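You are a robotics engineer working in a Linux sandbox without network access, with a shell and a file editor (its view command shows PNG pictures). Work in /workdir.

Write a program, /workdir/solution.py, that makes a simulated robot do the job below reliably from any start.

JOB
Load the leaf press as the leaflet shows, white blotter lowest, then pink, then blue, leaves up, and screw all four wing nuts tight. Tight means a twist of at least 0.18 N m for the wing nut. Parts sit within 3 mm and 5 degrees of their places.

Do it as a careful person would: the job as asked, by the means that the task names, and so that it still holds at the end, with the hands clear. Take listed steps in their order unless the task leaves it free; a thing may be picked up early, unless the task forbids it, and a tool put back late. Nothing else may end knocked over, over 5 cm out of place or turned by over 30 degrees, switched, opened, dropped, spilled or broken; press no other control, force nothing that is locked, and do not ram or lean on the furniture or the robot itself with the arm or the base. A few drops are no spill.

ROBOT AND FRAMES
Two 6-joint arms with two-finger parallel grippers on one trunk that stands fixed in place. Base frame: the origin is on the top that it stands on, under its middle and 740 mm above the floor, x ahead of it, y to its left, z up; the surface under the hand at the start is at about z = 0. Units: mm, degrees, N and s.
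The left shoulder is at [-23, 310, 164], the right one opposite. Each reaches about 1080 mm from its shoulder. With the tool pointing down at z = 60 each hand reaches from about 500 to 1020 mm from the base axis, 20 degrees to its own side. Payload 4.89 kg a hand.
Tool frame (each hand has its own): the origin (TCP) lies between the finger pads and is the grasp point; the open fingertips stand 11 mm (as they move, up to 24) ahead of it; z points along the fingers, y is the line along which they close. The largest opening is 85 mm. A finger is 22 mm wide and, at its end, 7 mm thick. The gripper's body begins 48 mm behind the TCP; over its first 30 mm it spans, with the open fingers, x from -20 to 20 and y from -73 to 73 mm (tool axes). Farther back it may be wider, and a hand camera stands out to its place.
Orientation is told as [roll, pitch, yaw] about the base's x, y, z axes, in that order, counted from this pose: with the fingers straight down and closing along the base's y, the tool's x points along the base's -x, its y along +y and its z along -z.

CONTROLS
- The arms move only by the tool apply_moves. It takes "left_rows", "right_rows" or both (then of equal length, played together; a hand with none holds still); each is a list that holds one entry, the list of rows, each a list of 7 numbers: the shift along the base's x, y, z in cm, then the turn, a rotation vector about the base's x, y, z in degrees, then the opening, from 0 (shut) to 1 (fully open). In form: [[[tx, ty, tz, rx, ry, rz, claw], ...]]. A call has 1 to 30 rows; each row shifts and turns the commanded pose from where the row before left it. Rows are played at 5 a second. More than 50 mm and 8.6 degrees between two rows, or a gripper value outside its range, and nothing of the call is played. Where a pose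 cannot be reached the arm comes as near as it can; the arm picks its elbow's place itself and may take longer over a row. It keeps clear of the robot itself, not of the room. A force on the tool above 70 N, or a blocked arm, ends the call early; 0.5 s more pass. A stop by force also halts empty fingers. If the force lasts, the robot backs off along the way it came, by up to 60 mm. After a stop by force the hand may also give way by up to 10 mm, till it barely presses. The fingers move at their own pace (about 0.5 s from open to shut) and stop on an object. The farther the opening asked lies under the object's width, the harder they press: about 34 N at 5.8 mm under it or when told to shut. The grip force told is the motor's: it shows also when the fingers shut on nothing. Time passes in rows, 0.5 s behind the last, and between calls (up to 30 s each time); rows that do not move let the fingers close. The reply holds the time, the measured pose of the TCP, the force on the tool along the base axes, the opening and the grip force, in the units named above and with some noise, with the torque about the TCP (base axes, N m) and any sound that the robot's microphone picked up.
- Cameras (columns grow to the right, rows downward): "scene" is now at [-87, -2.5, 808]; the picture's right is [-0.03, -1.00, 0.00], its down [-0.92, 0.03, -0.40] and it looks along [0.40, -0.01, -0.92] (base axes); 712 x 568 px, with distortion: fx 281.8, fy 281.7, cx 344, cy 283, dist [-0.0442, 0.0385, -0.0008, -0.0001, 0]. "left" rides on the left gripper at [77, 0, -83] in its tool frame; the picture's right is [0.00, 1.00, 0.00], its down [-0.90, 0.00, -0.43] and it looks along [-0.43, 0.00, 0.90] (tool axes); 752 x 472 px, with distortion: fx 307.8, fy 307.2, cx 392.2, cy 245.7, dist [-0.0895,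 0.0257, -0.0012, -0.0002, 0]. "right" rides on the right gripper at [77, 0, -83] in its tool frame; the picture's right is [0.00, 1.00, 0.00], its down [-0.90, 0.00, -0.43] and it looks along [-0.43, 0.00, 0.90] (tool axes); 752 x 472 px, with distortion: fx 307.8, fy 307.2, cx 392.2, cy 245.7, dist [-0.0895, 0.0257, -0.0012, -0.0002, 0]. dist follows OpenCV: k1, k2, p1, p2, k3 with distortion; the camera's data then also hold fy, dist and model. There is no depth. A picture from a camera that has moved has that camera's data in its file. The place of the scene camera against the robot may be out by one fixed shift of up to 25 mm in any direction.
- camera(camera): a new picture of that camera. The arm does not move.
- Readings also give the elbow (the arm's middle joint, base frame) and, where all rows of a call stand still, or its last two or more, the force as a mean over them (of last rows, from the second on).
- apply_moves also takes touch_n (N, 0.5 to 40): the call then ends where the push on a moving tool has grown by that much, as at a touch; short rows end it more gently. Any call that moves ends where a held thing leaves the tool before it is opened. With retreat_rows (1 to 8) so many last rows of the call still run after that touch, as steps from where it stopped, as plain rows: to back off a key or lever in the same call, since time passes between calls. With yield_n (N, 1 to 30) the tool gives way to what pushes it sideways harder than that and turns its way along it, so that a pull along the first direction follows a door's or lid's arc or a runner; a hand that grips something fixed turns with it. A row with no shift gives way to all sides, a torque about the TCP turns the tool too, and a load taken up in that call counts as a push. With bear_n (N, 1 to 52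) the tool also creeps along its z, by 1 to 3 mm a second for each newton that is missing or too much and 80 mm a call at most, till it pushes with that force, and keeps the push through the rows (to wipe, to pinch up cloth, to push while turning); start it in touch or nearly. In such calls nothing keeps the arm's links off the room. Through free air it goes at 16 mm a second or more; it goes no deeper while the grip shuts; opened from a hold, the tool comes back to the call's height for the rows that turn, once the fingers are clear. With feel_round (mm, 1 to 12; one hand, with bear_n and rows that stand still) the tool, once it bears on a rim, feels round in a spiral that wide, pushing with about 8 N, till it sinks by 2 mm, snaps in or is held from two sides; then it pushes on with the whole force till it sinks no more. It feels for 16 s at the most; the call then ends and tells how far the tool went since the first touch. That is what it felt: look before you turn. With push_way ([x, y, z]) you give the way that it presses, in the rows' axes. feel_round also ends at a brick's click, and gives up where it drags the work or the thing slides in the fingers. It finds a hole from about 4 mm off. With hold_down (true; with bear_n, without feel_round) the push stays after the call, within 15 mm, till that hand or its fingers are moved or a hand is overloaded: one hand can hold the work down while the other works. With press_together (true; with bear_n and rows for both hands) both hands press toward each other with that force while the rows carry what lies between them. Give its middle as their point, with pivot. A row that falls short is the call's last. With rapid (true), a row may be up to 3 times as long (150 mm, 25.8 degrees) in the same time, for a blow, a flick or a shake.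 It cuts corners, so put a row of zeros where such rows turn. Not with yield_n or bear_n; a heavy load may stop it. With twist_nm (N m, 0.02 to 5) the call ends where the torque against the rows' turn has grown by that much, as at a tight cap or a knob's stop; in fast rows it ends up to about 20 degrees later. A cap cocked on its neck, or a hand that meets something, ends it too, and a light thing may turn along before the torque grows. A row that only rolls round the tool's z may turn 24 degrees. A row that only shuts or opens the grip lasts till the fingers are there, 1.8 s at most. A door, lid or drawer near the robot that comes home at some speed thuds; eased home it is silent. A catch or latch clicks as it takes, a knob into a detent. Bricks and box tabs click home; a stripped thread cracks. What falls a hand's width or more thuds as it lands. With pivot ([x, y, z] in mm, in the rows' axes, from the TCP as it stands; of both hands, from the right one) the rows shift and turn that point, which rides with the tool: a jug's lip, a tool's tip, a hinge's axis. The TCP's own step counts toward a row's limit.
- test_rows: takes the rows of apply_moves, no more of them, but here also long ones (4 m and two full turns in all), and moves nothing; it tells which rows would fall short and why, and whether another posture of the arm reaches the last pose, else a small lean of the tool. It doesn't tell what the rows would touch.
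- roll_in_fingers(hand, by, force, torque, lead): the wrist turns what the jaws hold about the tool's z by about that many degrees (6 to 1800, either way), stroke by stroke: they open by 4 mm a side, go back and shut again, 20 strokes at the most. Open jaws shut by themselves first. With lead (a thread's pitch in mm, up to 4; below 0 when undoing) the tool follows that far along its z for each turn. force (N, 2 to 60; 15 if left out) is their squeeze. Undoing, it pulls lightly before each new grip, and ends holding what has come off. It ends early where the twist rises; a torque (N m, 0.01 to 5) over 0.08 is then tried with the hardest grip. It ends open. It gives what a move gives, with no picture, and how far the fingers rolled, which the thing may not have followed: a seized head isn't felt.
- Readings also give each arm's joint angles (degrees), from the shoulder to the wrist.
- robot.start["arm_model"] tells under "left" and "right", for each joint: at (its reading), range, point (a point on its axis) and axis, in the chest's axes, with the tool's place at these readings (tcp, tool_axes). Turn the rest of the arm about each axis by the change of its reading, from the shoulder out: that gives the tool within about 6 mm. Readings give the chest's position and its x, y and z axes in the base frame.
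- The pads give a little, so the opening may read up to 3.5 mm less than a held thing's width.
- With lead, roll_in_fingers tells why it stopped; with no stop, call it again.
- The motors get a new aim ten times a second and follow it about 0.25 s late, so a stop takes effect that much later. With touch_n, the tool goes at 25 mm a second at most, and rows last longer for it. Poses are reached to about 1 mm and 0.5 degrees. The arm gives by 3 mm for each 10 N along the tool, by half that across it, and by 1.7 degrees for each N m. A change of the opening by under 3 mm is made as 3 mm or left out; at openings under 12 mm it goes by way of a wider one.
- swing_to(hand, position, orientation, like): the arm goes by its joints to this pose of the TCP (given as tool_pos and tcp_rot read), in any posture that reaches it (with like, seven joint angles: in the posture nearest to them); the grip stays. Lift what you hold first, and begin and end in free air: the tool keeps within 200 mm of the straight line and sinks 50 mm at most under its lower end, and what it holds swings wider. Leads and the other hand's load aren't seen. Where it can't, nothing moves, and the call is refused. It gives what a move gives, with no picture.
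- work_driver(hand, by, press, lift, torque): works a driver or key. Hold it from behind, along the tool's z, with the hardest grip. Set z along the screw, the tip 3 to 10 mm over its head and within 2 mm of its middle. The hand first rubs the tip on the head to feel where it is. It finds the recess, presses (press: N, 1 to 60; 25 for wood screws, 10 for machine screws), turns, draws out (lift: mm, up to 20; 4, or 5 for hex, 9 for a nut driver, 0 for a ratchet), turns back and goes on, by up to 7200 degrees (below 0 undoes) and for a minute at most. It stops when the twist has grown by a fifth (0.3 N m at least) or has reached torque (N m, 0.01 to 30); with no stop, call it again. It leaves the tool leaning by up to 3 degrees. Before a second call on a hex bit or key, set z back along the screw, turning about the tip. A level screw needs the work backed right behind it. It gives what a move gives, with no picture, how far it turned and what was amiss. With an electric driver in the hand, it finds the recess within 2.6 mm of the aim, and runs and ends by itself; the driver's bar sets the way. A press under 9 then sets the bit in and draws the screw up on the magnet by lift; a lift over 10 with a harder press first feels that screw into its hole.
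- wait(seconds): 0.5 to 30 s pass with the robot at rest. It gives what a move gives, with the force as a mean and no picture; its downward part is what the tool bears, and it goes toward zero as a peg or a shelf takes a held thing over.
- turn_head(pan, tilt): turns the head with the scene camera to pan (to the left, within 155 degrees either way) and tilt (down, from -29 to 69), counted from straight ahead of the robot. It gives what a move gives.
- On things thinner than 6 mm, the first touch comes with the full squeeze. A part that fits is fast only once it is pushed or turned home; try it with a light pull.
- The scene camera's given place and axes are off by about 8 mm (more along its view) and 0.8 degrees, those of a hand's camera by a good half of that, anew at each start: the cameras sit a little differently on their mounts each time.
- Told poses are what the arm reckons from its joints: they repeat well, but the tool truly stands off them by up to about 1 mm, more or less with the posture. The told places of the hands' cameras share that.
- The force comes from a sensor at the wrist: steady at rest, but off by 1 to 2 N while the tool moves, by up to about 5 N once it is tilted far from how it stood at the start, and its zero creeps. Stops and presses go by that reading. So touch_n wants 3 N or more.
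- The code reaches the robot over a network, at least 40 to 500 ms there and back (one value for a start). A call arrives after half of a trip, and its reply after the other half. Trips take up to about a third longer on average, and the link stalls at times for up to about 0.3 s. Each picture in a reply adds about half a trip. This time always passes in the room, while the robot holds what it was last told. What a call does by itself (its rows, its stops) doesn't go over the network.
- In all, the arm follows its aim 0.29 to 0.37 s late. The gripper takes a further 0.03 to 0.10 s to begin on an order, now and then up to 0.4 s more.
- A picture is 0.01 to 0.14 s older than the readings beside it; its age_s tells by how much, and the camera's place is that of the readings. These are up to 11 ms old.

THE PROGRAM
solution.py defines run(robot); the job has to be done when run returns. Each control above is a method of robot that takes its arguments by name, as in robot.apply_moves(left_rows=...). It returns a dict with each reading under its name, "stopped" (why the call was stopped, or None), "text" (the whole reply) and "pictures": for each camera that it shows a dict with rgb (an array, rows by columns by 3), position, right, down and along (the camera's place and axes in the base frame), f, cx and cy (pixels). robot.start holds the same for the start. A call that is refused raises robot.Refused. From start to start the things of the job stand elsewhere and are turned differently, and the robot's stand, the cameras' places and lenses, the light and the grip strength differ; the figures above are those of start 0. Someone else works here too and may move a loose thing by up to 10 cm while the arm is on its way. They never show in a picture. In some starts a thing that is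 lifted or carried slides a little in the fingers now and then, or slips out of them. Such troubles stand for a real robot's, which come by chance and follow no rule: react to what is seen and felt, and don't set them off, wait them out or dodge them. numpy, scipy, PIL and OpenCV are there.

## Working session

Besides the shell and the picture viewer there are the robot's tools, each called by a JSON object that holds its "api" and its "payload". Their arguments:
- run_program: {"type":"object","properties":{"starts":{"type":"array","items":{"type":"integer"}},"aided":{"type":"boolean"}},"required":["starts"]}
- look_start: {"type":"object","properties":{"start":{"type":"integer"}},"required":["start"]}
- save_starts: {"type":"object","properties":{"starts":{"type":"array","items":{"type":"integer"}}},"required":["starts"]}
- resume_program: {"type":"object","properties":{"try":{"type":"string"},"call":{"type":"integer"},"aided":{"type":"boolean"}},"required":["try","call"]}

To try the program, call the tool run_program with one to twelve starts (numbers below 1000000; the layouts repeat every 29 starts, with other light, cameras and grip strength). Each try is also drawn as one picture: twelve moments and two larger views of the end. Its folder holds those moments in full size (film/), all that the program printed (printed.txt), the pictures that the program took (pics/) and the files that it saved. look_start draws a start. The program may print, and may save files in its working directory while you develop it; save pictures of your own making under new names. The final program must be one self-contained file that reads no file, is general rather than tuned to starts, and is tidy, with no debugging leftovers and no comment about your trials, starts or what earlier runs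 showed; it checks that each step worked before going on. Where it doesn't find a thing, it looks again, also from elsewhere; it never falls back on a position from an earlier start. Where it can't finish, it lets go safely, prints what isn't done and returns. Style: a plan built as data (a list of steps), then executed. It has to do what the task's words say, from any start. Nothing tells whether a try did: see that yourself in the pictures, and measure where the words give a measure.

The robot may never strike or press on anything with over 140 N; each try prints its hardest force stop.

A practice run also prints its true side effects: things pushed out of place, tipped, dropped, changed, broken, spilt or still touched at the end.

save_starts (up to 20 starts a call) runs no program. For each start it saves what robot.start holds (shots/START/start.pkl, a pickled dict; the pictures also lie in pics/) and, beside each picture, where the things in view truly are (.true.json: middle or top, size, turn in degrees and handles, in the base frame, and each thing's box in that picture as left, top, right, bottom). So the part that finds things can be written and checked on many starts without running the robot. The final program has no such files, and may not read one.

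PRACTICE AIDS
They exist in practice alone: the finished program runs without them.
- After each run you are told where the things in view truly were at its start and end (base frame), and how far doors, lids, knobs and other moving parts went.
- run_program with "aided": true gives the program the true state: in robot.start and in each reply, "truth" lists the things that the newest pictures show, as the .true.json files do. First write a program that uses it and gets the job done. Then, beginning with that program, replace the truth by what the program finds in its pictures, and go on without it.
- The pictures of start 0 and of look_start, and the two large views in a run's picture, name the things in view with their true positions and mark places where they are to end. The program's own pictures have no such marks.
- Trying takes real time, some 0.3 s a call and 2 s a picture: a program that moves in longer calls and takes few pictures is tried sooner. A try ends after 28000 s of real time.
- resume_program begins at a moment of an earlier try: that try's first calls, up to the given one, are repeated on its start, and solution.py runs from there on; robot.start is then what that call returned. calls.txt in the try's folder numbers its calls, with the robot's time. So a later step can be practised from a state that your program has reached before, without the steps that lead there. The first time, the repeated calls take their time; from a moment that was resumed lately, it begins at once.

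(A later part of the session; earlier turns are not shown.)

```bash
cd /workdir && cat src/00_head.py src/10_arm.py src/20_motion.py
```

```text
"""Load the leaf press as the leaflet shows and screw its four wing nuts tight.

The job is the list PLAN at the end of this file.  Above it stand, in this order: geometry, the
arms' kinematics and clearance, motion, vision, and the skills that the plan's steps use.
Lengths are in mm and angles in degrees; a pose is a 4 x 4 matrix in the robot's base frame.
"""
import copy
import itertools
from collections import Counter
from dataclasses import dataclass, field, replace

import cv2
import numpy as np
from scipy import ndimage
from scipy.optimize import least_squares
from scipy.spatial.transform import Rotation


class Trouble(Exception):
    """Something did not work; the step may be tried again."""


# ---------------------------------------------------------------------------------- geometry

X, Y, Z = np.eye(3)
FINGERS_DOWN = np.diag([-1.0, 1.0, -1.0, 1.0])


def shift(x=0.0, y=0.0, z=0.0):
    pose = np.eye(4)
    pose[:3, 3] = x, y, z
    return pose


def turn(vector):
    """The pose that turns by a rotation vector."""
    pose = np.eye(4)
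    pose[:3, :3] = Rotation.from_rotvec(vector, degrees=True).as_matrix()
    return pose


def nudge(step):
    """The pose of a shift (three numbers) and a rotation vector (three more)."""
    return shift(*step[:3]) @ turn(step[3:6])


def flat(x, y, z, yaw):
    return shift(x, y, z) @ turn(Z * yaw)


def pointing(yaw, lean=0.0):
    """Tool axes that lean about the closing line; a lean over 0 has the camera on the upper side."""
    return turn(Z * yaw) @ turn(Y * lean) @ FINGERS_DOWN


def inverse(pose):
    return np.linalg.inv(pose)


def apply(pose, points):
    return np.asarray(points, float) @ pose[:3, :3].T + pose[:3, 3]


def between(start, end):
    """The shift and the rotation vector, in base axes, that lead from one pose to another."""
    spin = Rotation.from_matrix(end[:3, :3] @ start[:3, :3].T).as_rotvec(degrees=True)
    return end[:3, 3] - start[:3, 3], spin


def gap(start, end):
    """Distance and angle between two poses."""
    return tuple(np.linalg.norm(part) for part in between(start, end))


def yaw_of(pose):
    return np.degrees(np.arctan2(pose[1, 0], pose[0, 0]))


def tilt_of(pose):
    return np.degrees(np.arccos(np.clip(pose[2, 2], -1, 1)))


def wrap(angle, period=360.0):
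    return (angle + period / 2) % period - period / 2


def unit(vectors):
    return vectors / np.maximum(np.linalg.norm(vectors, axis=-1, keepdims=True), 1e-9)


def segment_distance(points, starts, ends):
    """Distances from points (..., n, 3) to segments (..., m, 3), as (..., n, m)."""
    along = (ends - starts)[..., None, :, :]
    offset = points[..., :, None, :] - starts[..., None, :, :]
    share = (offset * along).sum(-1) / np.maximum((along * along).sum(-1), 1e-9)
    return np.linalg.norm(offset - np.clip(share, 0, 1)[..., None] * along, axis=-1)


def box_distance(points, boxes):
    """Signed distance from points (..., 3) to the nearest of the boxes (middle pose, size)."""
    nearest = np.full(points.shape[:-1], 1e3)
    for middle, size in boxes:
        out = np.abs((points - middle[:3, 3]) @ middle[:3, :3]) - np.asarray(size) / 2
        nearest = np.minimum(nearest, np.linalg.norm(np.maximum(out, 0), axis=-1) + np.minimum(out.max(-1), 0))
    return nearest


# ------------------------------------------------------------------- kinematics and clearance

FULL_OPENING = 85.0
FINGER_WIDTH, FINGER_THICKNESS = 22.0, 7.5
CAMERA_BODY = (83.0, 0.0, -98.0)
GUARD = 25.0            # what the robot keeps free between its own links
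TRAVEL_FLOOR = 78.0     # nothing on the table stands this high
MAST = [((0, 0, 0), (0, 0, 25), 45 + 12), ((60, 8, 94), (-70, 8, 94), 16), ((60, -8, 94), (-70, -8, 94), 16),
        ((0, 0, 30), (0, 0, 90), 32), ((0, 0, 100), (-100, 0, 810), 18)]
LEAFLET_FOOT, LEAFLET_SLOPE, LEAFLET_TOP = 540.0, 0.45, 280.0


def tip_reach(opening):
    """How far the fingertips stand ahead of the TCP; they swing on links of 57.5 mm."""
    return np.sqrt(57.5 ** 2 - (opening / 2 - 5.5) ** 2) - 33.0


def fingertips(opening):
    """Tool-frame points on the ends of the fingers."""
    return np.array([(x, sign * (opening / 2 + y), tip_reach(opening)) for sign in (-1, 1)
                     for x in np.linspace(-0.5, 0.5, 4) * FINGER_WIDTH for y in (0, FINGER_THICKNESS)])


def hand_balls(opening):
    """Balls (tool-frame middle, radius) that cover the gripper and its camera."""
    tip, side = tip_reach(opening), opening / 2
    balls = [((0, 0, z), 39) for z in (-200, -170, -140, -112)]
    balls += [((0, y, -68), 21) for y in (-52, -26, 0, 26, 52)]
    balls += [(CAMERA_BODY, 21), ((55, 0, -108), 12), ((-44, 0, -96), 19), ((-44, 0, -116), 19)]
    for sign, x in itertools.product((-1, 1), (-1, 1)):
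        balls += [((7.2 * x, sign * (side + 3.8), tip - back), 3.8) for back in (3.8, 10, 17)]
        balls += [((5 * x, sign * (side + 7), tip - back), 7) for back in (19, 30, 41)]
        balls += [((7 * x, sign * (side + 18), tip - 54), 13)]
    return np.array([middle for middle, _ in balls], float), np.array([radius for _, radius in balls], float)


class Arm:
    """One arm: its latest readings, its kinematics and the shape of its links.

    Joint vectors hold the six joints that move: pan, shoulder, elbow and three at the wrist.
    """
    MOVING = [0, 1, 3, 4, 5, 6]

    def __init__(self, name, start):
        model = start["arm_model"][name]
        point, axis = np.array(model["point"], float), np.array(model["axis"], float)
        self.name = name
        self.side = np.sign(axis[0, 2])
        self.root = point[0] + start["chest position"]
        self.limits = np.array(model["range"], float)[self.MOVING]
        across = self.side * axis[1]
        self.shoulder_out = (point[1] - point[0]) @ across
        self.wrist_out = (point[5] - point[0]) @ across
        self.upper, self.fore = (np.linalg.norm(np.cross(point[j] - point[i], across)) for i, j in ((1, 3), (3, 4)))
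        self.knuckle = abs((point[6] - point[5]) @ axis[5])
        self.hand = abs((model["tcp"] - point[5]) @ axis[6])
        self.eye = np.eye(4)        # the camera's true pose in its told one
        self.grey = None            # the table's tint in this camera
        self.calibrated = False
        self.read(start)
        self.asked = self.opening
        self.held = None
        self.parking = None

    def read(self, reply):
        def told(key):
            return np.array(reply[f"{self.name}_{key}"], float)
        self.pose = shift(*told("tool_pos")) @ FINGERS_DOWN
        self.pose[:3, :3] = Rotation.from_euler("xyz", told("tcp_rot"), degrees=True).as_matrix() @ self.pose[:3, :3]
        self.joints = told("joint angles")[self.MOVING]
        self.force, self.torque = told("wrist_force"), told("wrist_torque")
        self.opening, self.squeeze = float(told("grip_width")), float(told("grip_force"))

    def chain(self, joints):
        """Tool poses and link capsules (start, end, radius) for joint vectors (n, 6)."""
        pan, lift, elbow, pitch, swing, roll = np.radians(np.atleast_2d(joints)).T[..., None]
        ahead = np.cos(self.side * pan) * X + np.sin(self.side * pan) * Y
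        out = self.side * np.cross(Z, ahead)

        def ray(angle):
            return np.sin(angle) * ahead + np.cos(angle) * Z
        root = self.root + 0 * ahead
        bend = root + self.upper * ray(lift)
        wrist = bend + self.fore * ray(lift + elbow)
        knuckle = ray(lift + elbow - pitch + np.pi / 2)
        neck = wrist + self.wrist_out * out + self.knuckle * knuckle
        z = np.cos(swing) * out + np.sin(swing) * ray(lift + elbow - pitch + np.pi)
        x = -np.cos(roll) * knuckle - np.sin(self.side * roll) * np.cross(z, knuckle)
        poses = np.tile(np.eye(4), (len(z), 1, 1))
        poses[:, :3] = np.stack([x, np.cross(z, x), z, neck + self.hand * z], -1)
        shoulder = root + self.shoulder_out * out
        links = [(root * (1, 1, 0), root * (1, 1, 0) + 30 * Z, 75), (root - 100 * Z, root + 20 * Z, 60),
                 (root + 38 * out, root + 158 * out, 60), (shoulder, shoulder + 400 * ray(lift), 50),
                 (bend + 27 * out, bend + 147 * out, 55), (bend + 7 * out, wrist + 7 * out, 38),
                 (wrist - 13 * out, wrist + 127 * out, 48), (neck - 110 * knuckle, neck + 10 * knuckle, 46),
                 (neck - 20 * z, neck + 130 * z, 40)]
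        return poses, links

    def solve(self, pose):
        """The joints that give a tool pose, in the elbow-up posture, or None."""
        x, z = pose[:3, 0], pose[:3, 2]
        neck = pose[:3, 3] - self.hand * z - self.root
        radius = np.hypot(neck[0], neck[1])
        if radius < self.wrist_out + 10:
            return None
        bearing = np.arctan2(neck[1], neck[0]) - self.side * np.arcsin(self.wrist_out / radius)
        ahead = np.array([np.cos(bearing), np.sin(bearing), 0])
        swing = np.arccos(np.clip(self.side * (z[1] * ahead[0] - z[0] * ahead[1]), -1, 1))
        slope = np.arctan2(-z[2], z @ ahead)
        knuckle = np.sin(slope) * ahead + np.cos(slope) * Z
        wrist = neck - self.knuckle * knuckle
        joints = self.fold(self.side * bearing, wrist @ ahead, wrist[2], slope, swing,
                           self.side * np.arctan2(np.cross(x, knuckle) @ z, -x @ knuckle))
        joints[0] = wrap(joints[0])
        inside = np.all((joints > self.limits[:, 0] + 2) & (joints < self.limits[:, 1] - 2))
        return joints if inside and joints[2] > 10 and 12 < joints[4] < 168 else None

    def fold(self, pan, reach, height, slope, swing, roll):
        """Joints from the wrist's place in the arm's plane and the hand's angles (in radians)."""
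        cosine = np.clip((reach ** 2 + height ** 2 - self.upper ** 2 - self.fore ** 2)
                         / (2 * self.upper * self.fore), -1, 1)
        elbow = np.arccos(cosine)
        lift = np.arctan2(reach, height) - np.arctan2(self.fore * np.sin(elbow), self.upper + self.fore * cosine)
        return np.degrees(np.stack([pan, lift, elbow, lift + elbow + np.pi / 2 - slope, swing, roll], -1))

    def to_course(self, joints):
        """Coordinates in which a straight line is a level arc round the arm's foot."""
        pan, lift, elbow, pitch, swing, roll = np.radians(joints)
        slope = lift + elbow - pitch + np.pi / 2
        reach = self.upper * np.sin(lift) + self.fore * np.sin(lift + elbow)
        return np.array([pan, reach, self.chain(joints)[0][0, 2, 3], slope, swing, roll])

    def from_course(self, course):
        pan, reach, height, slope, swing, roll = np.transpose(course)
        height = height - self.root[2] + self.hand * np.sin(swing) * np.sin(slope) - self.knuckle * np.cos(slope)
        return self.fold(pan, reach, height, slope, swing, roll)

    def balls(self, joints, opening):
        """Balls that cover all that moves: middles (n, m, 3), radii, and the link of each."""
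        poses, links = self.chain(joints)
        middles, radii, owners = [], [], []
        for index, count in ((2, 3), (3, 8), (4, 3), (5, 9), (6, 4), (7, 4), (8, 2)):
            start, end, radius = links[index]
            for share in np.linspace(0, 1 if index < 8 else 0.3, count):
                middles.append(start + share * (end - start))
                radii.append(radius)
                owners.append(index)
        points, sizes = hand_balls(opening)
        hand = np.einsum("nij,mj->nmi", poses[:, :3, :3], points) + poses[:, None, :3, 3]
        return (np.concatenate([np.stack(middles, 1), hand], 1), np.concatenate([radii, sizes]),
                np.array(owners + [9] * len(sizes)), poses, links)

    def capsules(self, joints):
        """The whole arm at one joint vector as an obstacle: starts, ends, radii."""
        poses, links = self.chain(joints)
        parts = [(start[0], end[0], radius) for start, end, radius in links]
        parts += [(*apply(poses[0], ends), radius) for ends, radius in (
            ([(0, -55, -68), (0, 55, -68)], 22), ([(0, -50, -60), (0, -47, 5)], 14),
            ([(0, 50, -60), (0, 47, 5)], 14), ([(-45, 0, -105), CAMERA_BODY], 21))]
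        return [np.array(column, float) for column in zip(*parts)]

    def clearance(self, joints, opening, other, boxes=(), load=None):
        """Free room, at each joint vector, towards the robot itself and towards the room.

        other: the other arm's capsules, if it counts.  load: tool-frame points of what the hand holds.
        """
        middles, radii, owners, poses, links = self.balls(joints, opening)
        if load is not None:
            carried = np.einsum("nij,mj->nmi", poses[:, :3, :3], load) + poses[:, None, :3, 3]
            middles = np.concatenate([middles, carried], 1)
            radii = np.concatenate([radii, np.zeros(len(load))])
            owners = np.concatenate([owners, np.full(len(load), 9)])
        coarse = (radii > 3.9) | (radii == 0)
        outer = coarse & (owners >= 6)

        def room_to(chosen, starts, ends, sizes):
            return (segment_distance(middles[:, chosen], starts, ends) - sizes - radii[chosen, None]).min((1, 2))
        starts, ends = (np.stack([link[i] for link in links[:4]], 1) for i in (0, 1))
        own = np.minimum.reduce([
            room_to(outer, starts, ends, np.array([link[2] for link in links[:4]])) - GUARD,
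            room_to(coarse, *other) - GUARD if other else np.full(len(poses), 1e3),
            room_to(coarse, *(np.array(column, float) for column in zip(*MAST))) - 5])
        behind = (LEAFLET_FOOT + LEAFLET_SLOPE * middles[..., 2] - middles[..., 0]) / np.hypot(1, LEAFLET_SLOPE)
        own = np.minimum(own, (np.maximum(behind, middles[..., 2] - LEAFLET_TOP) - radii).min(1))
        low = owners >= 5
        free = np.minimum(middles[:, low, 2], box_distance(middles[:, low], boxes)) - radii[low]
        return own, free, radii[low]


# ------------------------------------------------------------------------------------ motion

ROW_SHIFT, ROW_TURN, ROW_ROLL, CALL_ROWS = 42.0, 8.0, 22.0, 30
PARK_PANS = (100, 135, 165, 70)


class Slipped(Trouble):
    """What the hand held has left it."""


class OutOfReach(Trouble):
    """The arm cannot get to a pose."""


def straight(start, end, step=ROW_SHIFT, angle=ROW_TURN):
    """Poses from one pose (left out) to another."""
    move, spin = between(start, end)
    count = int(max(1, np.ceil(np.linalg.norm(move) / step), np.ceil(np.linalg.norm(spin) / angle)))
    poses = []
    for share in np.arange(1, count + 1) / count:
        pose = turn(spin * share) @ start
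        pose[:3, 3] = start[:3, 3] + move * share
        poses.append(pose)
    return poses


def thinned(start, poses, step=ROW_SHIFT, angle=ROW_TURN):
    """The fewest of these closely spaced poses that keep each row within its limits."""
    kept = [start]
    for pose, following in zip(poses, poses[1:]):
        distance, degrees = gap(kept[-1], following)
        if distance > step or degrees > angle:
            kept.append(pose)
    return kept[1:] + list(poses[-1:])


def rows_of(start, poses, opening):
    claw = float(np.clip(opening / FULL_OPENING, 0, 1))
    steps = [between(a, b) for a, b in zip([start] + poses, poses)]
    return [[*map(float, move / 10), *map(float, spin), claw] for move, spin in steps]


class Rig:
    """The robot: moves its arms along clear ways and takes its pictures."""

    def __init__(self, robot):
        self.robot = robot
        self.arms = [Arm(name, robot.start) for name in ("left", "right")]
        self.reply = robot.start

    def other(self, arm):
        return self.arms[arm is self.arms[0]]

    def note(self, reply):
        self.reply = reply
        for arm in self.arms:
            arm.read(reply)
        return reply["stopped"]

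    def play(self, arm, poses, opening=None, rest=0, **options):
        """Play poses as rows, then rest for some; tells why the robot stopped early, or None."""
        arm.asked = arm.asked if opening is None else opening
        poses = list(poses) or [arm.pose]
        rows = rows_of(arm.pose, poses + poses[-1:] * rest, arm.asked)
        for first in range(0, len(rows), CALL_ROWS):
            stopped = self.note(self.robot.apply_moves(
                **{arm.name + "_rows": [rows[first:first + CALL_ROWS]]}, **options))
            if stopped: log('stopped:', stopped[:150], arm.opening, arm.squeeze)
            if arm.held and arm.opening < arm.held.width - 2.5:
                raise Slipped(f"the {arm.held.kind.name} slipped out of the {arm.name} hand")
            if stopped:
                return stopped
        return None

    def follow(self, arm, poses, opening=None, rest=1, **options):
        """Play poses that should meet nothing."""
        stopped = self.play(arm, poses, opening, rest, **options)
        distance, degrees = gap(arm.pose, poses[-1]) if poses else (0, 0)
        if stopped:
            raise Trouble(f"the {arm.name} hand was {stopped}")
        if distance > 3 or degrees > 2:
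            raise OutOfReach(f"the {arm.name} hand fell short")

    # -- finding ways

    def lifted(self, arm, pose, opening, load=None):
        """The pose straight above from which the hand can travel over everything on the table."""
        points, radii = hand_balls(opening)
        lowest = (apply(pose, points)[:, 2] - radii).min()
        if load is not None:
            lowest = min(lowest, apply(pose, load)[:, 2].min())
        return shift(z=max(0.0, TRAVEL_FLOOR + 4 - lowest)) @ pose

    def route(self, arm, start, end, opening, load=None, other=None):
        """Closely spaced poses from one joint vector to another, clear of robot and room, or None."""
        other = other or self.other(arm).capsules(self.other(arm).joints)

        def room(joints):
            own, free, _ = arm.clearance(joints, opening, other, load=load)
            return own, free.min(1) - TRAVEL_FLOOR
        own, free = room(np.array([start, end]))
        needed = np.minimum(own - 1, 12), np.minimum(free - 1, 0)
        first, last = arm.to_course(start), arm.to_course(end)
        scale = np.array([700, 1, 1, 320, 320, 300])

        def attempt(corners):
            line = np.concatenate([np.linspace(a, b, int(np.linalg.norm((b - a) * scale) / 8) + 2)[1:]
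                                   for a, b in zip(corners, corners[1:])])
            joints = arm.from_course(line)
            if np.any(joints < arm.limits[:, 0] + 1) or np.any(joints > arm.limits[:, 1] - 1) or joints[:, 2].min() < 8:
                return None
            spaced = np.arange(0, len(joints), 2)
            for have, (at_start, at_end) in zip(room(joints[spaced]), needed):
                if np.any(have < min(at_start, at_end)):
                    return None
            return list(arm.chain(joints)[0])

        def detours():
            yield []
            for reach, rise in sorted(itertools.product((0, 60, 130, 220), (0, 60, 140, 260)), key=sum)[1:]:
                least = min(first[1], last[1]) + reach
                yield [np.array([c[0], max(c[1], least), c[2] + rise, *c[3:]]) for c in (first, last)]
            chance = np.random.default_rng(0)
            for attempt_number in range(150):
                shares = np.sort(chance.uniform(0, 1, 1 + attempt_number % 2))
                yield [first + share * (last - first) + chance.normal(0, 1, 6) * (0.25, 110, 0, 0.3, 0.3, 0.6)
                       + (0, 30, chance.uniform(0, 280), 0, 0, 0) for share in shares]
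        for vias in detours():
            poses = attempt([first, *vias, last])
            if poses:
                return poses
        return None

    def way(self, arm, start, end, opening, load=None, other=None):
        """Up, over and down again: the three legs from one pose to another, or None."""
        above = [self.lifted(arm, pose, opening, load) for pose in (start, end)]
        joints = [arm.solve(pose) for pose in above]
        if start is arm.pose and gap(start, above[0])[0] < 1:
            joints[0] = arm.joints
        over = None if any(q is None for q in joints) else self.route(arm, *joints, opening, load, other)
        return over and [straight(start, above[0], 10), over, straight(above[1], end, 10)]

    def travel(self, arm, pose, opening=None, rest=2):
        """Take the hand to a pose by way of the travelling height, with the other arm out of the way."""
        opening = arm.asked if opening is None else opening
        self.make_room(arm, pose, opening)
        self.cross(arm, pose, opening, rest)

    def cross(self, arm, pose, opening, rest):
        load = None if arm.held is None else arm.held.outline()
        legs = self.way(arm, arm.pose, pose, max(opening, arm.opening), load)
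        if not legs:
            raise OutOfReach(f"no clear way for the {arm.name} hand")
        poses = [arm.pose]
        for leg in legs:
            if any(gap(poses[-1], step)[0] > 0.5 or gap(poses[-1], step)[1] > 0.3 for step in leg):
                poses += thinned(poses[-1], leg) + leg[-1:]
        self.follow(arm, poses[1:-1], opening, rest)

    def settle(self, arm, pose):
        """Mend what is left of a move.  The arm goes in steps of 1 mm and half a degree, so by whole steps."""
        for _ in range(3):
            move, spin = (size * np.rint(left / size) * (np.abs(left) > 0.62 * size)
                          for left, size in zip(between(arm.pose, pose), (1.0, 0.5)))
            if not move.any() and not spin.any():
                break
            goal = turn(spin) @ arm.pose
            goal[:3, 3] = arm.pose[:3, 3] + move
            self.follow(arm, straight(arm.pose, goal, 10, 4))

    # -- keeping the idle arm out of the way

    @staticmethod
    def parked(arm, pan):
        return arm.from_course([np.radians(-pan), 300.0, 300.0, np.pi / 2, np.pi / 2, 0.0])

    def best_parking(self, arm, joints, opening):
        """The other arm's parking angle that leaves room for these joints, and that room."""
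        other = self.other(arm)
        pans = sorted(PARK_PANS, key=lambda pan: pan != other.parking)
        if np.linalg.norm(arm.chain(joints)[0][:, :2, 3] - other.root[:2], axis=1).min() > 520:
            pans = pans[:1]
        rooms = [arm.clearance(joints, opening, other.capsules(self.parked(other, pan)))[0].min() for pan in pans]
        return next((pan, room) for pan, room in zip(pans, rooms) if room >= min(max(rooms), 25) - 3)

    def make_room(self, arm, pose, opening):
        joints = [arm.solve(place) for place in (pose, self.lifted(arm, pose, opening))]
        if any(q is None for q in joints):
            raise OutOfReach(f"out of the {arm.name} hand's reach")
        self.park(self.other(arm), self.best_parking(arm, np.array(joints), opening)[0])
        arm.parking = None

    def park(self, arm, pan=PARK_PANS[0]):
        if arm.parking != pan:
            joints = self.parked(arm, pan)
            joints[5] = np.clip(arm.joints[5], -60, 60)
            self.cross(arm, arm.chain(joints)[0][0], arm.asked, 0)
            arm.parking = pan
```

```bash
cd /workdir && cat src/30_parts.py src/40_vision.py
```

```text
# --------------------------------------------------------------------------------- the parts
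# A part's frame lies in the middle of its underside, z up; it is gripped along its y.

BASE_TOP, STUD_TOP = 14.0, 68.0
STUDS = [(50.0, 33.0), (-50.0, -33.0), (50.0, -33.0), (-50.0, 33.0)]
STOP_HOLES = [(86.0, 0.0), (-86.0, 0.0)]
BOARD_TOP, RISER_TOP, HOLDER_TOP = 6.0, 14.0, 20.0


@dataclass(frozen=True)
class Colour:
    """A stretch of hues (log red/green, log blue/green) and of log brightness, against the table's."""
    first: tuple
    last: tuple
    spread: float
    light: tuple
    shaded: "Colour" = None

    def likeness(self, tint):
        first, along = np.array(self.first), np.subtract(self.last, self.first)
        offset = tint[..., :2] - first
        offset -= np.clip(offset @ along / (along @ along), 0, 1)[..., None] * along
        offset[..., 1] /= np.hypot(1, 0.03 * np.exp(-tint[..., 1] - tint[..., 2]) / self.spread)   # dim blue is unsure
        off_light = tint[..., 2] - np.clip(tint[..., 2], *self.light)
        likeness = 1 / (1 + ((offset ** 2).sum(-1) / self.spread ** 2 + (off_light / 0.2) ** 2) ** 2)
        return likeness if self.shaded is None else np.maximum(likeness, self.shaded.likeness(tint))


PINE = Colour((0.12, -0.14), (0.21, -0.33), 0.055, (-0.45, 1.2))
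KRAFT = Colour((0.24, -0.26), (0.30, -0.38), 0.06, (-0.6, 0.7))
WALNUT = Colour((0.17, -0.05), (0.42, -0.36), 0.075, (-2.0, -0.2), Colour((0.25, -0.3), (0.35, -0.45), 0.08, (-2.0, -1.0)))
BRASS = Colour((0.15, -0.52), (0.32, -1.5), 0.2, (-1.8, 1.2))
WHITE = Colour((0.0, 0.0), (0.05, -0.03), 0.07, (0.1, 1.3))
PINK = Colour((0.24, 0.08), (0.36, 0.02), 0.09, (-0.4, 1.0))
BLUE = Colour((-0.18, 0.16), (-0.26, 0.24), 0.08, (0.0, 1.0))
GREEN = Colour((-0.28, -0.22), (-0.48, -0.38), 0.10, (-1.2, 0.4))
STEEL = Colour((-0.04, -0.02), (0.10, 0.10), 0.10, (-0.5, 1.3))
FELT = Colour((-0.14, 0.13), (-0.20, 0.26), 0.08, (-1.5, -0.1))
TABLE = Colour((-0.04, -0.04), (0.02, 0.03), 0.07, (-0.8, 0.3))


def circle(radius, z, count=24, middle=(0, 0)):
    angles = np.arange(count) * 2 * np.pi / count
    return np.stack([middle[0] + radius * np.cos(angles), middle[1] + radius * np.sin(angles),
                     np.full(count, float(z))], 1)


def corners(size):
    return np.array(list(itertools.product((-0.5, 0.5), (-0.5, 0.5), (0, 1)))) * size


def rim(length, width, z, spacing):
    """Edge samples (point, outward direction, whether the part's colour lies inside) of a rectangle."""
    samples = []
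    for out, side, across, along in ((X, Y, length, width), (Y, X, width, length)):
        count = int(np.clip(along / spacing, 10, 36))
        for sign, place in itertools.product((-1, 1), np.linspace(2 - along / 2, along / 2 - 2, count)):
            samples.append([*(sign * across / 2 * out + place * side + z * Z), *(sign * out), 1])
    return samples


def ring(radius, z, middle=(0, 0), hole=False, count=14, coloured=1):
    """Edge samples of a disc or of a hole."""
    return [[*point, *((-1 if hole else 1) * out), coloured]
            for point, out in zip(circle(radius, z, count, middle), circle(1, 0, count))]


@dataclass(frozen=True)
class Grip:
    """A way to pinch a part: at a point of it, along one of its axes."""
    height: float           # of the point, over the part's underside
    width: float
    dip: float              # how far under the point the fingertips should reach
    least: float            # and how far they must
    axis: tuple = (0, 1, 0)
    cost: float = 0.0


@dataclass(eq=False)
class Kind:
    """A sort of part: its size, its looks, the ways in which it can lie and be gripped."""
    name: str
    size: tuple
    colour: Colour
    grips: list = field(default_factory=list)
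    edges: list = field(default_factory=list)       # samples on its top; without them its outline is used
    pieces: list = None                             # convex pieces, as corner points
    rests: list = None                              # attitude on a level support, and period of its yaw
    support: float = RISER_TOP                      # the height on which it is laid out
    wobble: float = 1.0                             # how far off its attitude it tends to lie
    drop: float = 3.0                               # how far over its seat it may be let go
    pinch: float = 5.0                              # how far under its width the fingers are told to go
    open_below: bool = False                        # its outline has no lower end
    sunk: float = 0.0                               # how much of it may be hidden while it stands

    def __post_init__(self):
        self.edges = np.array(self.edges, float).reshape(-1, 7)
        self.pieces = self.pieces or [corners(self.size)]
        self.rests = self.rests or [(np.eye(4), 180)]
        self.middle = shift(z=self.size[2] / 2)
        self.round = self.rests[0][1] == 0

    def points(self):
        return np.concatenate(self.pieces)

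    def lodgings(self, levels):
        """How it may be found (rest, height): as it is laid out, or in any rest on one of the levels."""
        rests = range(len(self.rests))
        laid_out = {(rest, self.support) for rest in rests[:1 if self.sunk else None]}
        return sorted(laid_out | set(itertools.product(rests, levels)))

    def stagings(self):
        """The attitudes in which it can be set down on the table without falling over."""
        return [attitude for attitude, _ in self.rests[1 if self.sunk else 0:]]

    def look(self, pose):
        """The kind as it shows in this pose, unless it is held."""
        if not self.sunk or tilt_of(pose) > 45:
            return self
        return replace(self, pieces=[np.maximum(piece, (-99, -99, self.sunk)) for piece in self.pieces], open_below=True)


def sheet(name, thickness, colour):
    grip = Grip(thickness / 2, 58.0, min(thickness / 2 + 1.5, 4.5), 0.5)
    return Kind(name, (161.0, 58.0, thickness), colour, [grip], rim(161.0, 58.0, thickness, 4), pinch=3.0)


def drum(*rings):
    return np.concatenate([circle(radius, z) for radius, z in rings])


def wing(sign):
    outline = [(5.0, 2.5), (11.0, 4.3), (16.0, 10.4), (16.0, 16.0), (12.9, 18.2), (8.7, 16.2), (5.0, 9.5)]
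    return np.array([(x, sign * y, z) for y, z in outline for x in (-1.2, 1.2)])


BASE = Kind("press base", (204.0, 104.0, BASE_TOP), PINE, support=0.0, wobble=0.3, edges=(
    rim(204.0, 103.4, BASE_TOP, 5)
    + [s for hole in STOP_HOLES for s in ring(4.47, BASE_TOP, hole, hole=True)]
    + [s for stud in STUDS for s in ring(1.95, STUD_TOP + 0.3, stud, count=10, coloured=0)]))
WHITE_BLOTTER = sheet("white blotter", 3.0, WHITE)
PINK_BLOTTER = sheet("pink blotter", 3.0, PINK)
BLUE_BLOTTER = sheet("blue blotter", 3.0, BLUE)
CARD = sheet("drying card", 4.0, KRAFT)
PLATE = sheet("pressing plate", 9.0, GREEN)
BATTEN = Kind("clamp batten", (92.0, 22.0, 12.0), WALNUT, [Grip(6.0, 22.0, 4.5, -1.5)],
              rim(91.6, 21.6, 12.0, 3) + [s for x in (-33, 33) for s in ring(3.9, 12.0, (x, 0), hole=True)],
              support=BOARD_TOP / 2, wobble=6.0)
WASHER = Kind("washer", (18.0, 18.0, 2.0), STEEL, [Grip(1.0, 18.0, 5.0, 0.2)],
              ring(9.05, 2.0, count=40) + ring(3.25, 2.0, hole=True, count=18),
              pieces=[drum((9, 0), (9, 2))], rests=[(np.eye(4), 0)], drop=6.0)
STOP = Kind("end stop", (8.0, 8.0, 44.0), WALNUT, [Grip(35.0, 8.0, 8.0, 1.5)], support=7.0, wobble=2.0, drop=0.0,
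            pieces=[drum((3, 0), (4, 1), (4, 43), (3, 44))], sunk=14.0,
            rests=[(np.eye(4), 0), (shift(-22, 0, 4) @ turn(90 * Y), 180)])
NUT = Kind("wing nut", (13.0, 32.0, 18.2), BRASS,
           [Grip(13.2, 32.0, 6.0, 0.4), Grip(8.7, 17.4, 5.0, -0.2, axis=(0, 0, 1), cost=25)],
           support=BOARD_TOP / 2, wobble=8.0, pieces=[drum((6.5, 0), (5.1, 9.4)), wing(1), wing(-1)],
           rests=[(np.eye(4), 180), (shift(-9.1, 0, 6.5) @ turn(90 * Y), 360)])

# ------------------------------------------------------------------------------------ vision

EDGE_NOISE = 0.35       # pixels


def finger_boxes(opening):
    """Tool-frame boxes (middle pose, size) of the fingers and their links, a little oversize."""
    tip, side = tip_reach(opening), opening / 2
    return [(shift(0, sign * (side + y), tip - back), size) for sign in (-1, 1) for y, back, size in (
        (3.7, 19, (24, 9.5, 40)), (10, 27, (18, 12, 42)), (17, 66, (42, 36, 52)))]


def blocked(origin, points, boxes):
    """Which of the points are hidden from the origin behind one of the boxes."""
    rays = (points - origin).reshape(-1, 3).T
    hidden = np.zeros(rays.shape[1], bool)
    for middle, size in boxes:
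        start, half = (origin - middle[:3, 3]) @ middle[:3, :3], np.array(size) / 2
        slowness = 1 / (middle[:3, :3].T @ rays + 1e-9)
        a, b = (-half - start)[:, None] * slowness, (half - start)[:, None] * slowness
        enter, leave = np.minimum(a, b).max(0), np.maximum(a, b).min(0)
        hidden |= (enter < leave) & (enter < 1) & (leave > 0)
    return hidden.reshape(points.shape[:-1])


class Picture:
    """A picture with its camera's place.  A hand's picture also knows the tool's pose."""

    def __init__(self, shot, arm=None):
        self.rgb = np.float32(shot["rgb"])
        self.told = np.eye(4)
        self.told[:3] = np.stack([shot[key] for key in ("right", "down", "along", "position")], 1)
        self.focus = np.array([shot["f"], shot.get("fy", shot["f"])])
        self.centre = np.array([shot["cx"], shot["cy"]]) - 0.5
        self.lens = np.array(shot.get("dist", np.zeros(5)), float)
        self.arm = arm
        self.tool = None if arm is None else arm.pose.copy()
        self.screens = [] if arm is None else [(arm.pose @ m, size) for m, size in finger_boxes(arm.opening)]
        self.grey = self.table_colour()

    @property
    def pose(self):
        return self.told if self.arm is None else self.told @ self.arm.eye

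    def behind(self, boxes):
        """The same picture, with what these boxes hide left out."""
        picture = copy.copy(self)
        picture.screens = self.screens + boxes
        return picture

    def aim(self):
        """The point of the table in the picture's middle."""
        return self.pose[:3, 3] - self.pose[:3, 2] * self.pose[2, 3] / self.pose[2, 2]

    def project(self, points, pose=None):
        pose = self.pose if pose is None else pose
        local = (points - pose[:3, 3]) @ pose[:3, :3]
        depth = np.maximum(local[..., 2], 1.0)
        x, y = local[..., 0] / depth, local[..., 1] / depth
        k1, k2, p1, p2, _ = self.lens
        square = np.minimum(x * x + y * y, 4.0)
        radial = 1 + square * (k1 + k2 * square)
        return self.centre + self.focus * np.stack([x * radial + 2 * p1 * x * y + p2 * (square + 2 * x * x),
                                                    y * radial + p1 * (square + 2 * y * y) + 2 * p2 * x * y], -1)

    def shows(self, points):
        pixels = self.project(points)
        inside = ((pixels > 5) & (pixels < np.array(self.rgb.shape[1::-1]) - 6)).all(-1)
        return inside & ~blocked(self.pose[:3, 3], points, self.screens)

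    def colours(self, pixels):
        pixels = np.float32(pixels)
        return cv2.remap(self.rgb, pixels[..., 0], pixels[..., 1], cv2.INTER_LINEAR, borderMode=cv2.BORDER_REPLICATE)

    @staticmethod
    def raw_tint(colours):
        red, green, blue = np.moveaxis(np.log(np.maximum(colours, 0) + 4), -1, 0)
        return np.stack([red - green, blue - green, green], -1)

    def tint(self, colours):
        return self.raw_tint(colours) - self.grey

    def table_colour(self):
        """The tint of the bare table, which shows the camera's colour cast and exposure."""
        points = plane_grid((270, 0), (280, 800), 8.0, 0.0)
        tints = self.raw_tint(self.colours(self.project(points)))[self.shows(points)]
        known = getattr(self.arm, "grey", None)
        grey = np.array([-0.07, -0.11, np.log(120)]) if known is None else known.copy()
        for reach in (0.12, 0.08, 0.06, 0.05) if known is None else (0.05,):
            near = tints[(np.linalg.norm(tints[:, :2] - grey[:2], axis=1) < reach) & (tints[:, 2] > np.log(45))]
            if len(near) > 60:
                grey[2] = np.percentile(near[:, 2], 60)
                grey[:2] = np.median(near[:, :2], 0) if known is None else grey[:2]
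        return grey

    def plan_view(self, colour, points):
        """How much each point of a grid has a colour, and whether it can be seen."""
        seen = self.shows(points)
        return np.float32(colour.likeness(self.tint(self.colours(self.project(points)))) * seen), np.float32(seen)


def plane_grid(middle, reach, step, z):
    """Level points, with x along the columns and y along the rows."""
    x, y = (m + step * np.arange(-int(r / step), int(r / step) + 1) for m, r in zip(middle, np.broadcast_to(reach, 2)))
    return np.stack([*np.meshgrid(x, y), np.full((len(y), len(x)), float(z))], -1)


# -- searching by colour and shape

def stencil(kind, pose, eye, z, cells):
    """Masks of a part and of its surroundings, as a view from the eye casts them on the level z."""
    step, half, band = np.linalg.norm(kind.size) / cells, int(0.7 * cells), cells // 18
    body = np.zeros((2 * half + 1,) * 2, np.uint8)
    middle = (pose @ kind.middle)[:2, 3]
    for piece in kind.pieces:
        points = apply(pose, piece[piece[:, 2] == kind.size[2]] if len(kind.edges) else piece)
        cast = eye + (points - eye) * ((z - eye[2]) / (points[:, 2:] - eye[2]))
        hull = cv2.convexHull(np.int32(((cast[:, :2] - middle) / step + half) * 16 + 0.5))
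        cv2.fillConvexPoly(body, hull, 1, shift=4)
    kernel = np.ones((2 * band + 1,) * 2, np.uint8)
    around = cv2.dilate(body, kernel) - body
    if min(kind.size[:2]) > 40:
        body -= cv2.erode(body, kernel)         # leaves cover a blotter's middle
    return np.float32(body / body.sum()), np.float32(around / around.sum())


def match(picture, kind, attitude, place, yaws, cells, slack):
    """The best (score, yaw, place) of a part near a place, on a grid of so many cells to its length."""
    step = np.linalg.norm(kind.size) / cells
    like, seen = picture.plan_view(kind.colour, plane_grid(place[:2], (int(0.7 * cells) + slack + 0.5) * step,
                                                           step, place[2]))
    trials = []
    for yaw in yaws:
        masks = stencil(kind, flat(place[0], place[1], 0, yaw) @ attitude, picture.pose[:3, 3], place[2], cells)
        body, around = (cv2.matchTemplate(like, mask, cv2.TM_CCORR) for mask in masks)
        if not seen.all():
            body /= np.maximum(cv2.matchTemplate(seen, masks[0], cv2.TM_CCORR), 0.7)
            around /= np.maximum(cv2.matchTemplate(seen, masks[1], cv2.TM_CCORR), 0.3)
        _, score, _, at = cv2.minMaxLoc(body - 0.7 * around)
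        trials.append((score, yaw, place + np.array([at[0] - slack, at[1] - slack, 0]) * step))
    return max(trials, key=lambda trial: trial[0])


def peaks_of(scores, grid, spacing, least, most):
    """The highest peaks (score, point) of scores on a grid, before the leaflet."""
    peaks = np.argwhere((scores == ndimage.maximum_filter(scores, int(spacing) | 1)) & (scores > least)
                        & (grid[..., 0] < LEAFLET_FOOT - 10))
    return sorted(((scores[tuple(at)], grid[tuple(at)]) for at in peaks), key=lambda peak: -peak[0])[:most]


def spot_washers(picture, middle, reach, support):
    """Washers have the table's colour, so they are found by their two round edges."""
    step = 0.9
    grid = plane_grid(middle[:2], reach, step, support + WASHER.size[2])
    light = cv2.GaussianBlur(np.log(picture.colours(picture.project(grid)).mean(-1) + 20), (0, 0), 0.7)
    slope = cv2.Sobel(light, cv2.CV_32F, 1, 0) + 1j * cv2.Sobel(light, cv2.CV_32F, 0, 1)
    direction = slope ** 2 / (np.abs(slope) ** 2 + 0.15 ** 2) * picture.shows(grid)
    offsets = plane_grid((0, 0), 12, step, 0) @ (1, 1j, 0)
    rings = [np.exp(-(np.abs(offsets) - radius) ** 2 / 0.8) for radius in (9.0, 3.25)]
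    radial = np.exp(2j * np.angle(offsets)) * (0.7 * rings[0] / rings[0].sum() + 0.3 * rings[1] / rings[1].sum())
    scores = sum(cv2.filter2D(np.float32(part(direction)), -1, np.float32(part(radial))) for part in (np.real, np.imag))
    return [(score, shift(x, y, support)) for score, (x, y, _) in peaks_of(scores, grid, 20, 0.3, 10)]


def spot(picture, kind, middle, reach, rest, support):
    """Rough poses (score, pose) of parts of one kind in a picture, within reach of a place."""
    if kind is WASHER:
        return spot_washers(picture, middle, reach, support)
    attitude, period = kind.rests[rest]
    attitude = shift(z=support) @ attitude
    kind = kind.look(attitude)
    z = apply(attitude, kind.edges[:1, :3] if len(kind.edges) else kind.points())[:, 2].mean()
    width = min(max(kind.size[1], 10), 60)
    step = max(width / 10, 1.5)
    grid = plane_grid(middle[:2], reach, step, z)
    blurred = cv2.GaussianBlur(picture.plan_view(kind.colour, grid)[0], (0, 0), 0.35 * width / step)
    blurred -= 0.7 * cv2.GaussianBlur(blurred, (0, 0), 0.9 * width / step)
    found = []
    for _, place in peaks_of(blurred, grid, 1.2 * width / step, 0.09, 10 if period else 30):
        score, yaw, place = match(picture, kind, attitude, place, range(0, period or 1, 12), 36, 15)
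        if score > 0.2:
            yaws = yaw + np.arange(-6, 7, 2) if period else [0]
            score, yaw, place = match(picture, kind, attitude, place, yaws, 72, 5)
        if score > 0.25:
            found.append((score, flat(place[0], place[1], 0, yaw) @ attitude))
    return apart(kind, found)


def apart(kind, found):
    """The best of scored poses (score, pose, ...) that do not stand for one and the same part."""
    kept = []
    for entry in sorted(found, key=lambda entry: -entry[0]):
        if not any(overlap(kind, entry[1], kind, other[1]) for other in kept):
            kept.append(entry)
    return kept


def overlap(kind, pose, other_kind, other_pose):
    """Whether, seen from above, a part's middle lies so near another part that both cannot be there."""
    middle, other = pose @ kind.middle, other_pose @ other_kind.middle
    point = np.append(middle[:2, 3], other[2, 3])
    return box_distance(point, [(other, other_kind.size)]) < min(max(min(kind.size[:2]) / 2 - 1, 6), 12)


# -- fitting a part to the edges in pictures

def expected_edges(picture, kind, pose):
    """Part-frame points on edges that the picture should show, their normals in it, and their flags."""
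    if len(kind.edges):
        points, outward = kind.edges[:, :3], kind.edges[:, 3:6]
        pixels, beside, outside = (picture.project(apply(pose, points + 0.1 * step))
                                   for step in (0, np.cross(Z, outward), outward))
        normals = unit(beside - pixels)[:, ::-1] * (1, -1)
        return points, normals * np.sign(((outside - pixels) * normals).sum(1))[:, None], kind.edges[:, 6]
    hulls, samples = [], []
    for owner, piece in enumerate(kind.pieces):
        pixels = picture.project(apply(pose, piece))
        order = cv2.convexHull(np.float32(pixels), returnPoints=False)[:, 0]
        a, b = pixels[order], pixels[np.roll(order, -1)]
        normals = unit(b - a)[:, ::-1] * (1, -1)
        hulls.append((a, normals))
        ends = np.concatenate([[0], np.cumsum(np.linalg.norm(b - a, axis=1))])
        places = np.linspace(0, ends[-1], max(16, int(ends[-1] / 2.2)), endpoint=False)
        side = np.searchsorted(ends, places, "right") - 1
        share = ((places - ends[side]) / np.diff(ends)[side])[:, None]
        points = piece[order[side]] * (1 - share) + piece[np.roll(order, -1)[side]] * share
        samples.append(np.column_stack([points, normals[side], np.full(len(side), owner)]))
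    samples = np.concatenate(samples)
    pixels = picture.project(apply(pose, samples[:, :3]))
    free = samples[:, 2] > (kind.sunk + 4 if kind.open_below else -1)
    for owner, (a, normals) in enumerate(hulls):
        free &= (samples[:, 5] == owner) | (((pixels[:, None] - a) * normals).sum(-1).max(1) > 0.7)
    return samples[free, :3], samples[free, 3:5], np.full(free.sum(), 2)


@dataclass
class Sighting:
    """Where points of a part were found in a picture, each across its edge."""
    picture: Picture
    points: np.ndarray
    pixels: np.ndarray
    normals: np.ndarray
    coloured: np.ndarray
    sought: int
    total: int

    def misses(self, pose, camera=None):
        return ((self.picture.project(apply(pose, self.points), camera) - self.pixels) * self.normals).sum(1)


def sight(picture, kind, pose, reach):
    """Search across each expected edge, up to so many pixels away, for the real one."""
    points, normals, flags = expected_edges(picture, kind, pose)
    total = len(points)
    usable = picture.shows(apply(pose, points)) & ((flags > 0) | (reach < 3))
    points, normals, flags = points[usable], normals[usable], flags[usable]
    pixels = picture.project(apply(pose, points))
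    if len(points) == 0:
        return Sighting(picture, points, pixels, normals, flags, 0, total)
    offsets = np.arange(-reach - 2.5, reach + 2.6, 0.5)
    line = pixels[:, None] + offsets[:, None] * normals[:, None]
    sideways = (normals[:, ::-1] * (1, -1))[:, None]
    profile = sum(picture.colours(line + k * sideways) for k in (-0.8, 0, 0.8)) / 3
    light = (profile @ (0.3, 0.59, 0.11))[..., None]
    slope = np.linalg.norm(ndimage.gaussian_filter1d(light + 0.6 * (profile - light), 1.3, axis=1, order=1), axis=-1)
    like = kind.colour.likeness(picture.tint(profile))
    before, here, after = slope[:, 3:-5], slope[:, 4:-4], slope[:, 5:-3]
    inner, outer, offsets = like[:, :-8], like[:, 8:], offsets[4:-4]
    contrast = here / (light[:, 4:-4, 0] + 25)
    score = (np.sqrt(np.minimum(contrast, 0.25)) * np.exp(-0.5 * (offsets / (0.8 * reach)) ** 2)
             * np.where(flags[:, None] > 0, 0.25 + inner, 1)
             * (1 - np.where(flags[:, None] > 1, 0.8, 0.3 * flags[:, None]) * outer))
    score *= (here >= before) & (here > after) & (contrast > 0.012)
    at = np.arange(len(points)), score.argmax(1)
    between_steps = 0.25 * (before - after)[at] / np.minimum((before - 2 * here + after)[at], -1e-6)
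    found = score[at] > 0
    pixels = pixels + (offsets[at[1]] + between_steps)[:, None] * normals
    coloured = np.where(flags > 0, inner[at], 1)
    return Sighting(picture, points[found], pixels[found], normals[found], coloured[found], len(points), total)


def robust_solve(misses, step, spread, scale, rounds=3):
    """Gauss-Newton on a step that makes the misses small; spread is its prior, scale a tolerable miss."""
    for _ in range(rounds):
        now = misses(step)
        slopes = np.stack([misses(step + 0.01 * axis) - now for axis in np.eye(len(step))], 1) / 0.01
        weights = 1 / (1 + (now / scale) ** 2) ** 2 / max(scale, 2 * EDGE_NOISE) ** 2
        prior = np.diag(1 / np.square(spread))
        step = step - np.linalg.solve((slopes.T * weights) @ slopes + prior, (slopes.T * weights) @ now + prior @ step)
    return step


@dataclass
class Fit:
    pose: np.ndarray
    quality: float          # the share of the sought edges that lie where they should
    shown: float            # the share of the part's edges that could be sought
    colour: float           # how far the part has its kind's colour along them
    sightings: list

    def trust(self, shown=0.7):
        return self.quality * min(1, self.shown / shown) * min(1, self.colour / 0.55)


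def fit(pictures, kind, pose, spread, axes=None, reaches=(6, 4, 2.5, 2)):
    """Refine a part's pose.  spread: how far it may be off, along and about axes at the part's middle."""
    frame = (np.eye(4) if axes is None else axes).copy()
    frame[:3, 3] = (pose @ kind.middle)[:3, 3]
    local = inverse(frame) @ pose
    step = np.zeros(6)
    for reach in reaches:
        sightings = [sight(picture, kind, pose, reach) for picture in pictures]

        def misses(trial):
            moved = frame @ nudge(trial) @ local
            return np.concatenate([s.misses(moved) for s in sightings])
        step = robust_solve(misses, step, spread, max(reach / 3, 0.7))
        pose = frame @ nudge(step) @ local
    close = [np.abs(s.misses(pose)) < 0.9 for s in sightings]
    return Fit(pose, min(c.sum() / max(s.sought, 1) for c, s in zip(close, sightings)),
               max(s.sought / max(s.total, 1) for s in sightings),
               min(s.coloured[c].mean() if c.any() else 0 for c, s in zip(close, sightings)), sightings)


def detect(picture, kind, middle, reach, levels=()):
    """Fits (trust, pose, fit) of the parts of one kind that a picture shows near a place."""
    found = []
    for rest, support in kind.lodgings(levels):
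        for score, pose in spot(picture, kind, middle, reach, rest, support):
            wobble = kind.wobble
            result = fit([picture], kind.look(pose), pose, (4, 4, 5, wobble, wobble, 6))
            found.append((result.trust() * min(1, score / 0.35), result.pose, result))
    return sorted((entry for entry in found if entry[0] > 0.3), key=lambda entry: -entry[0])
```

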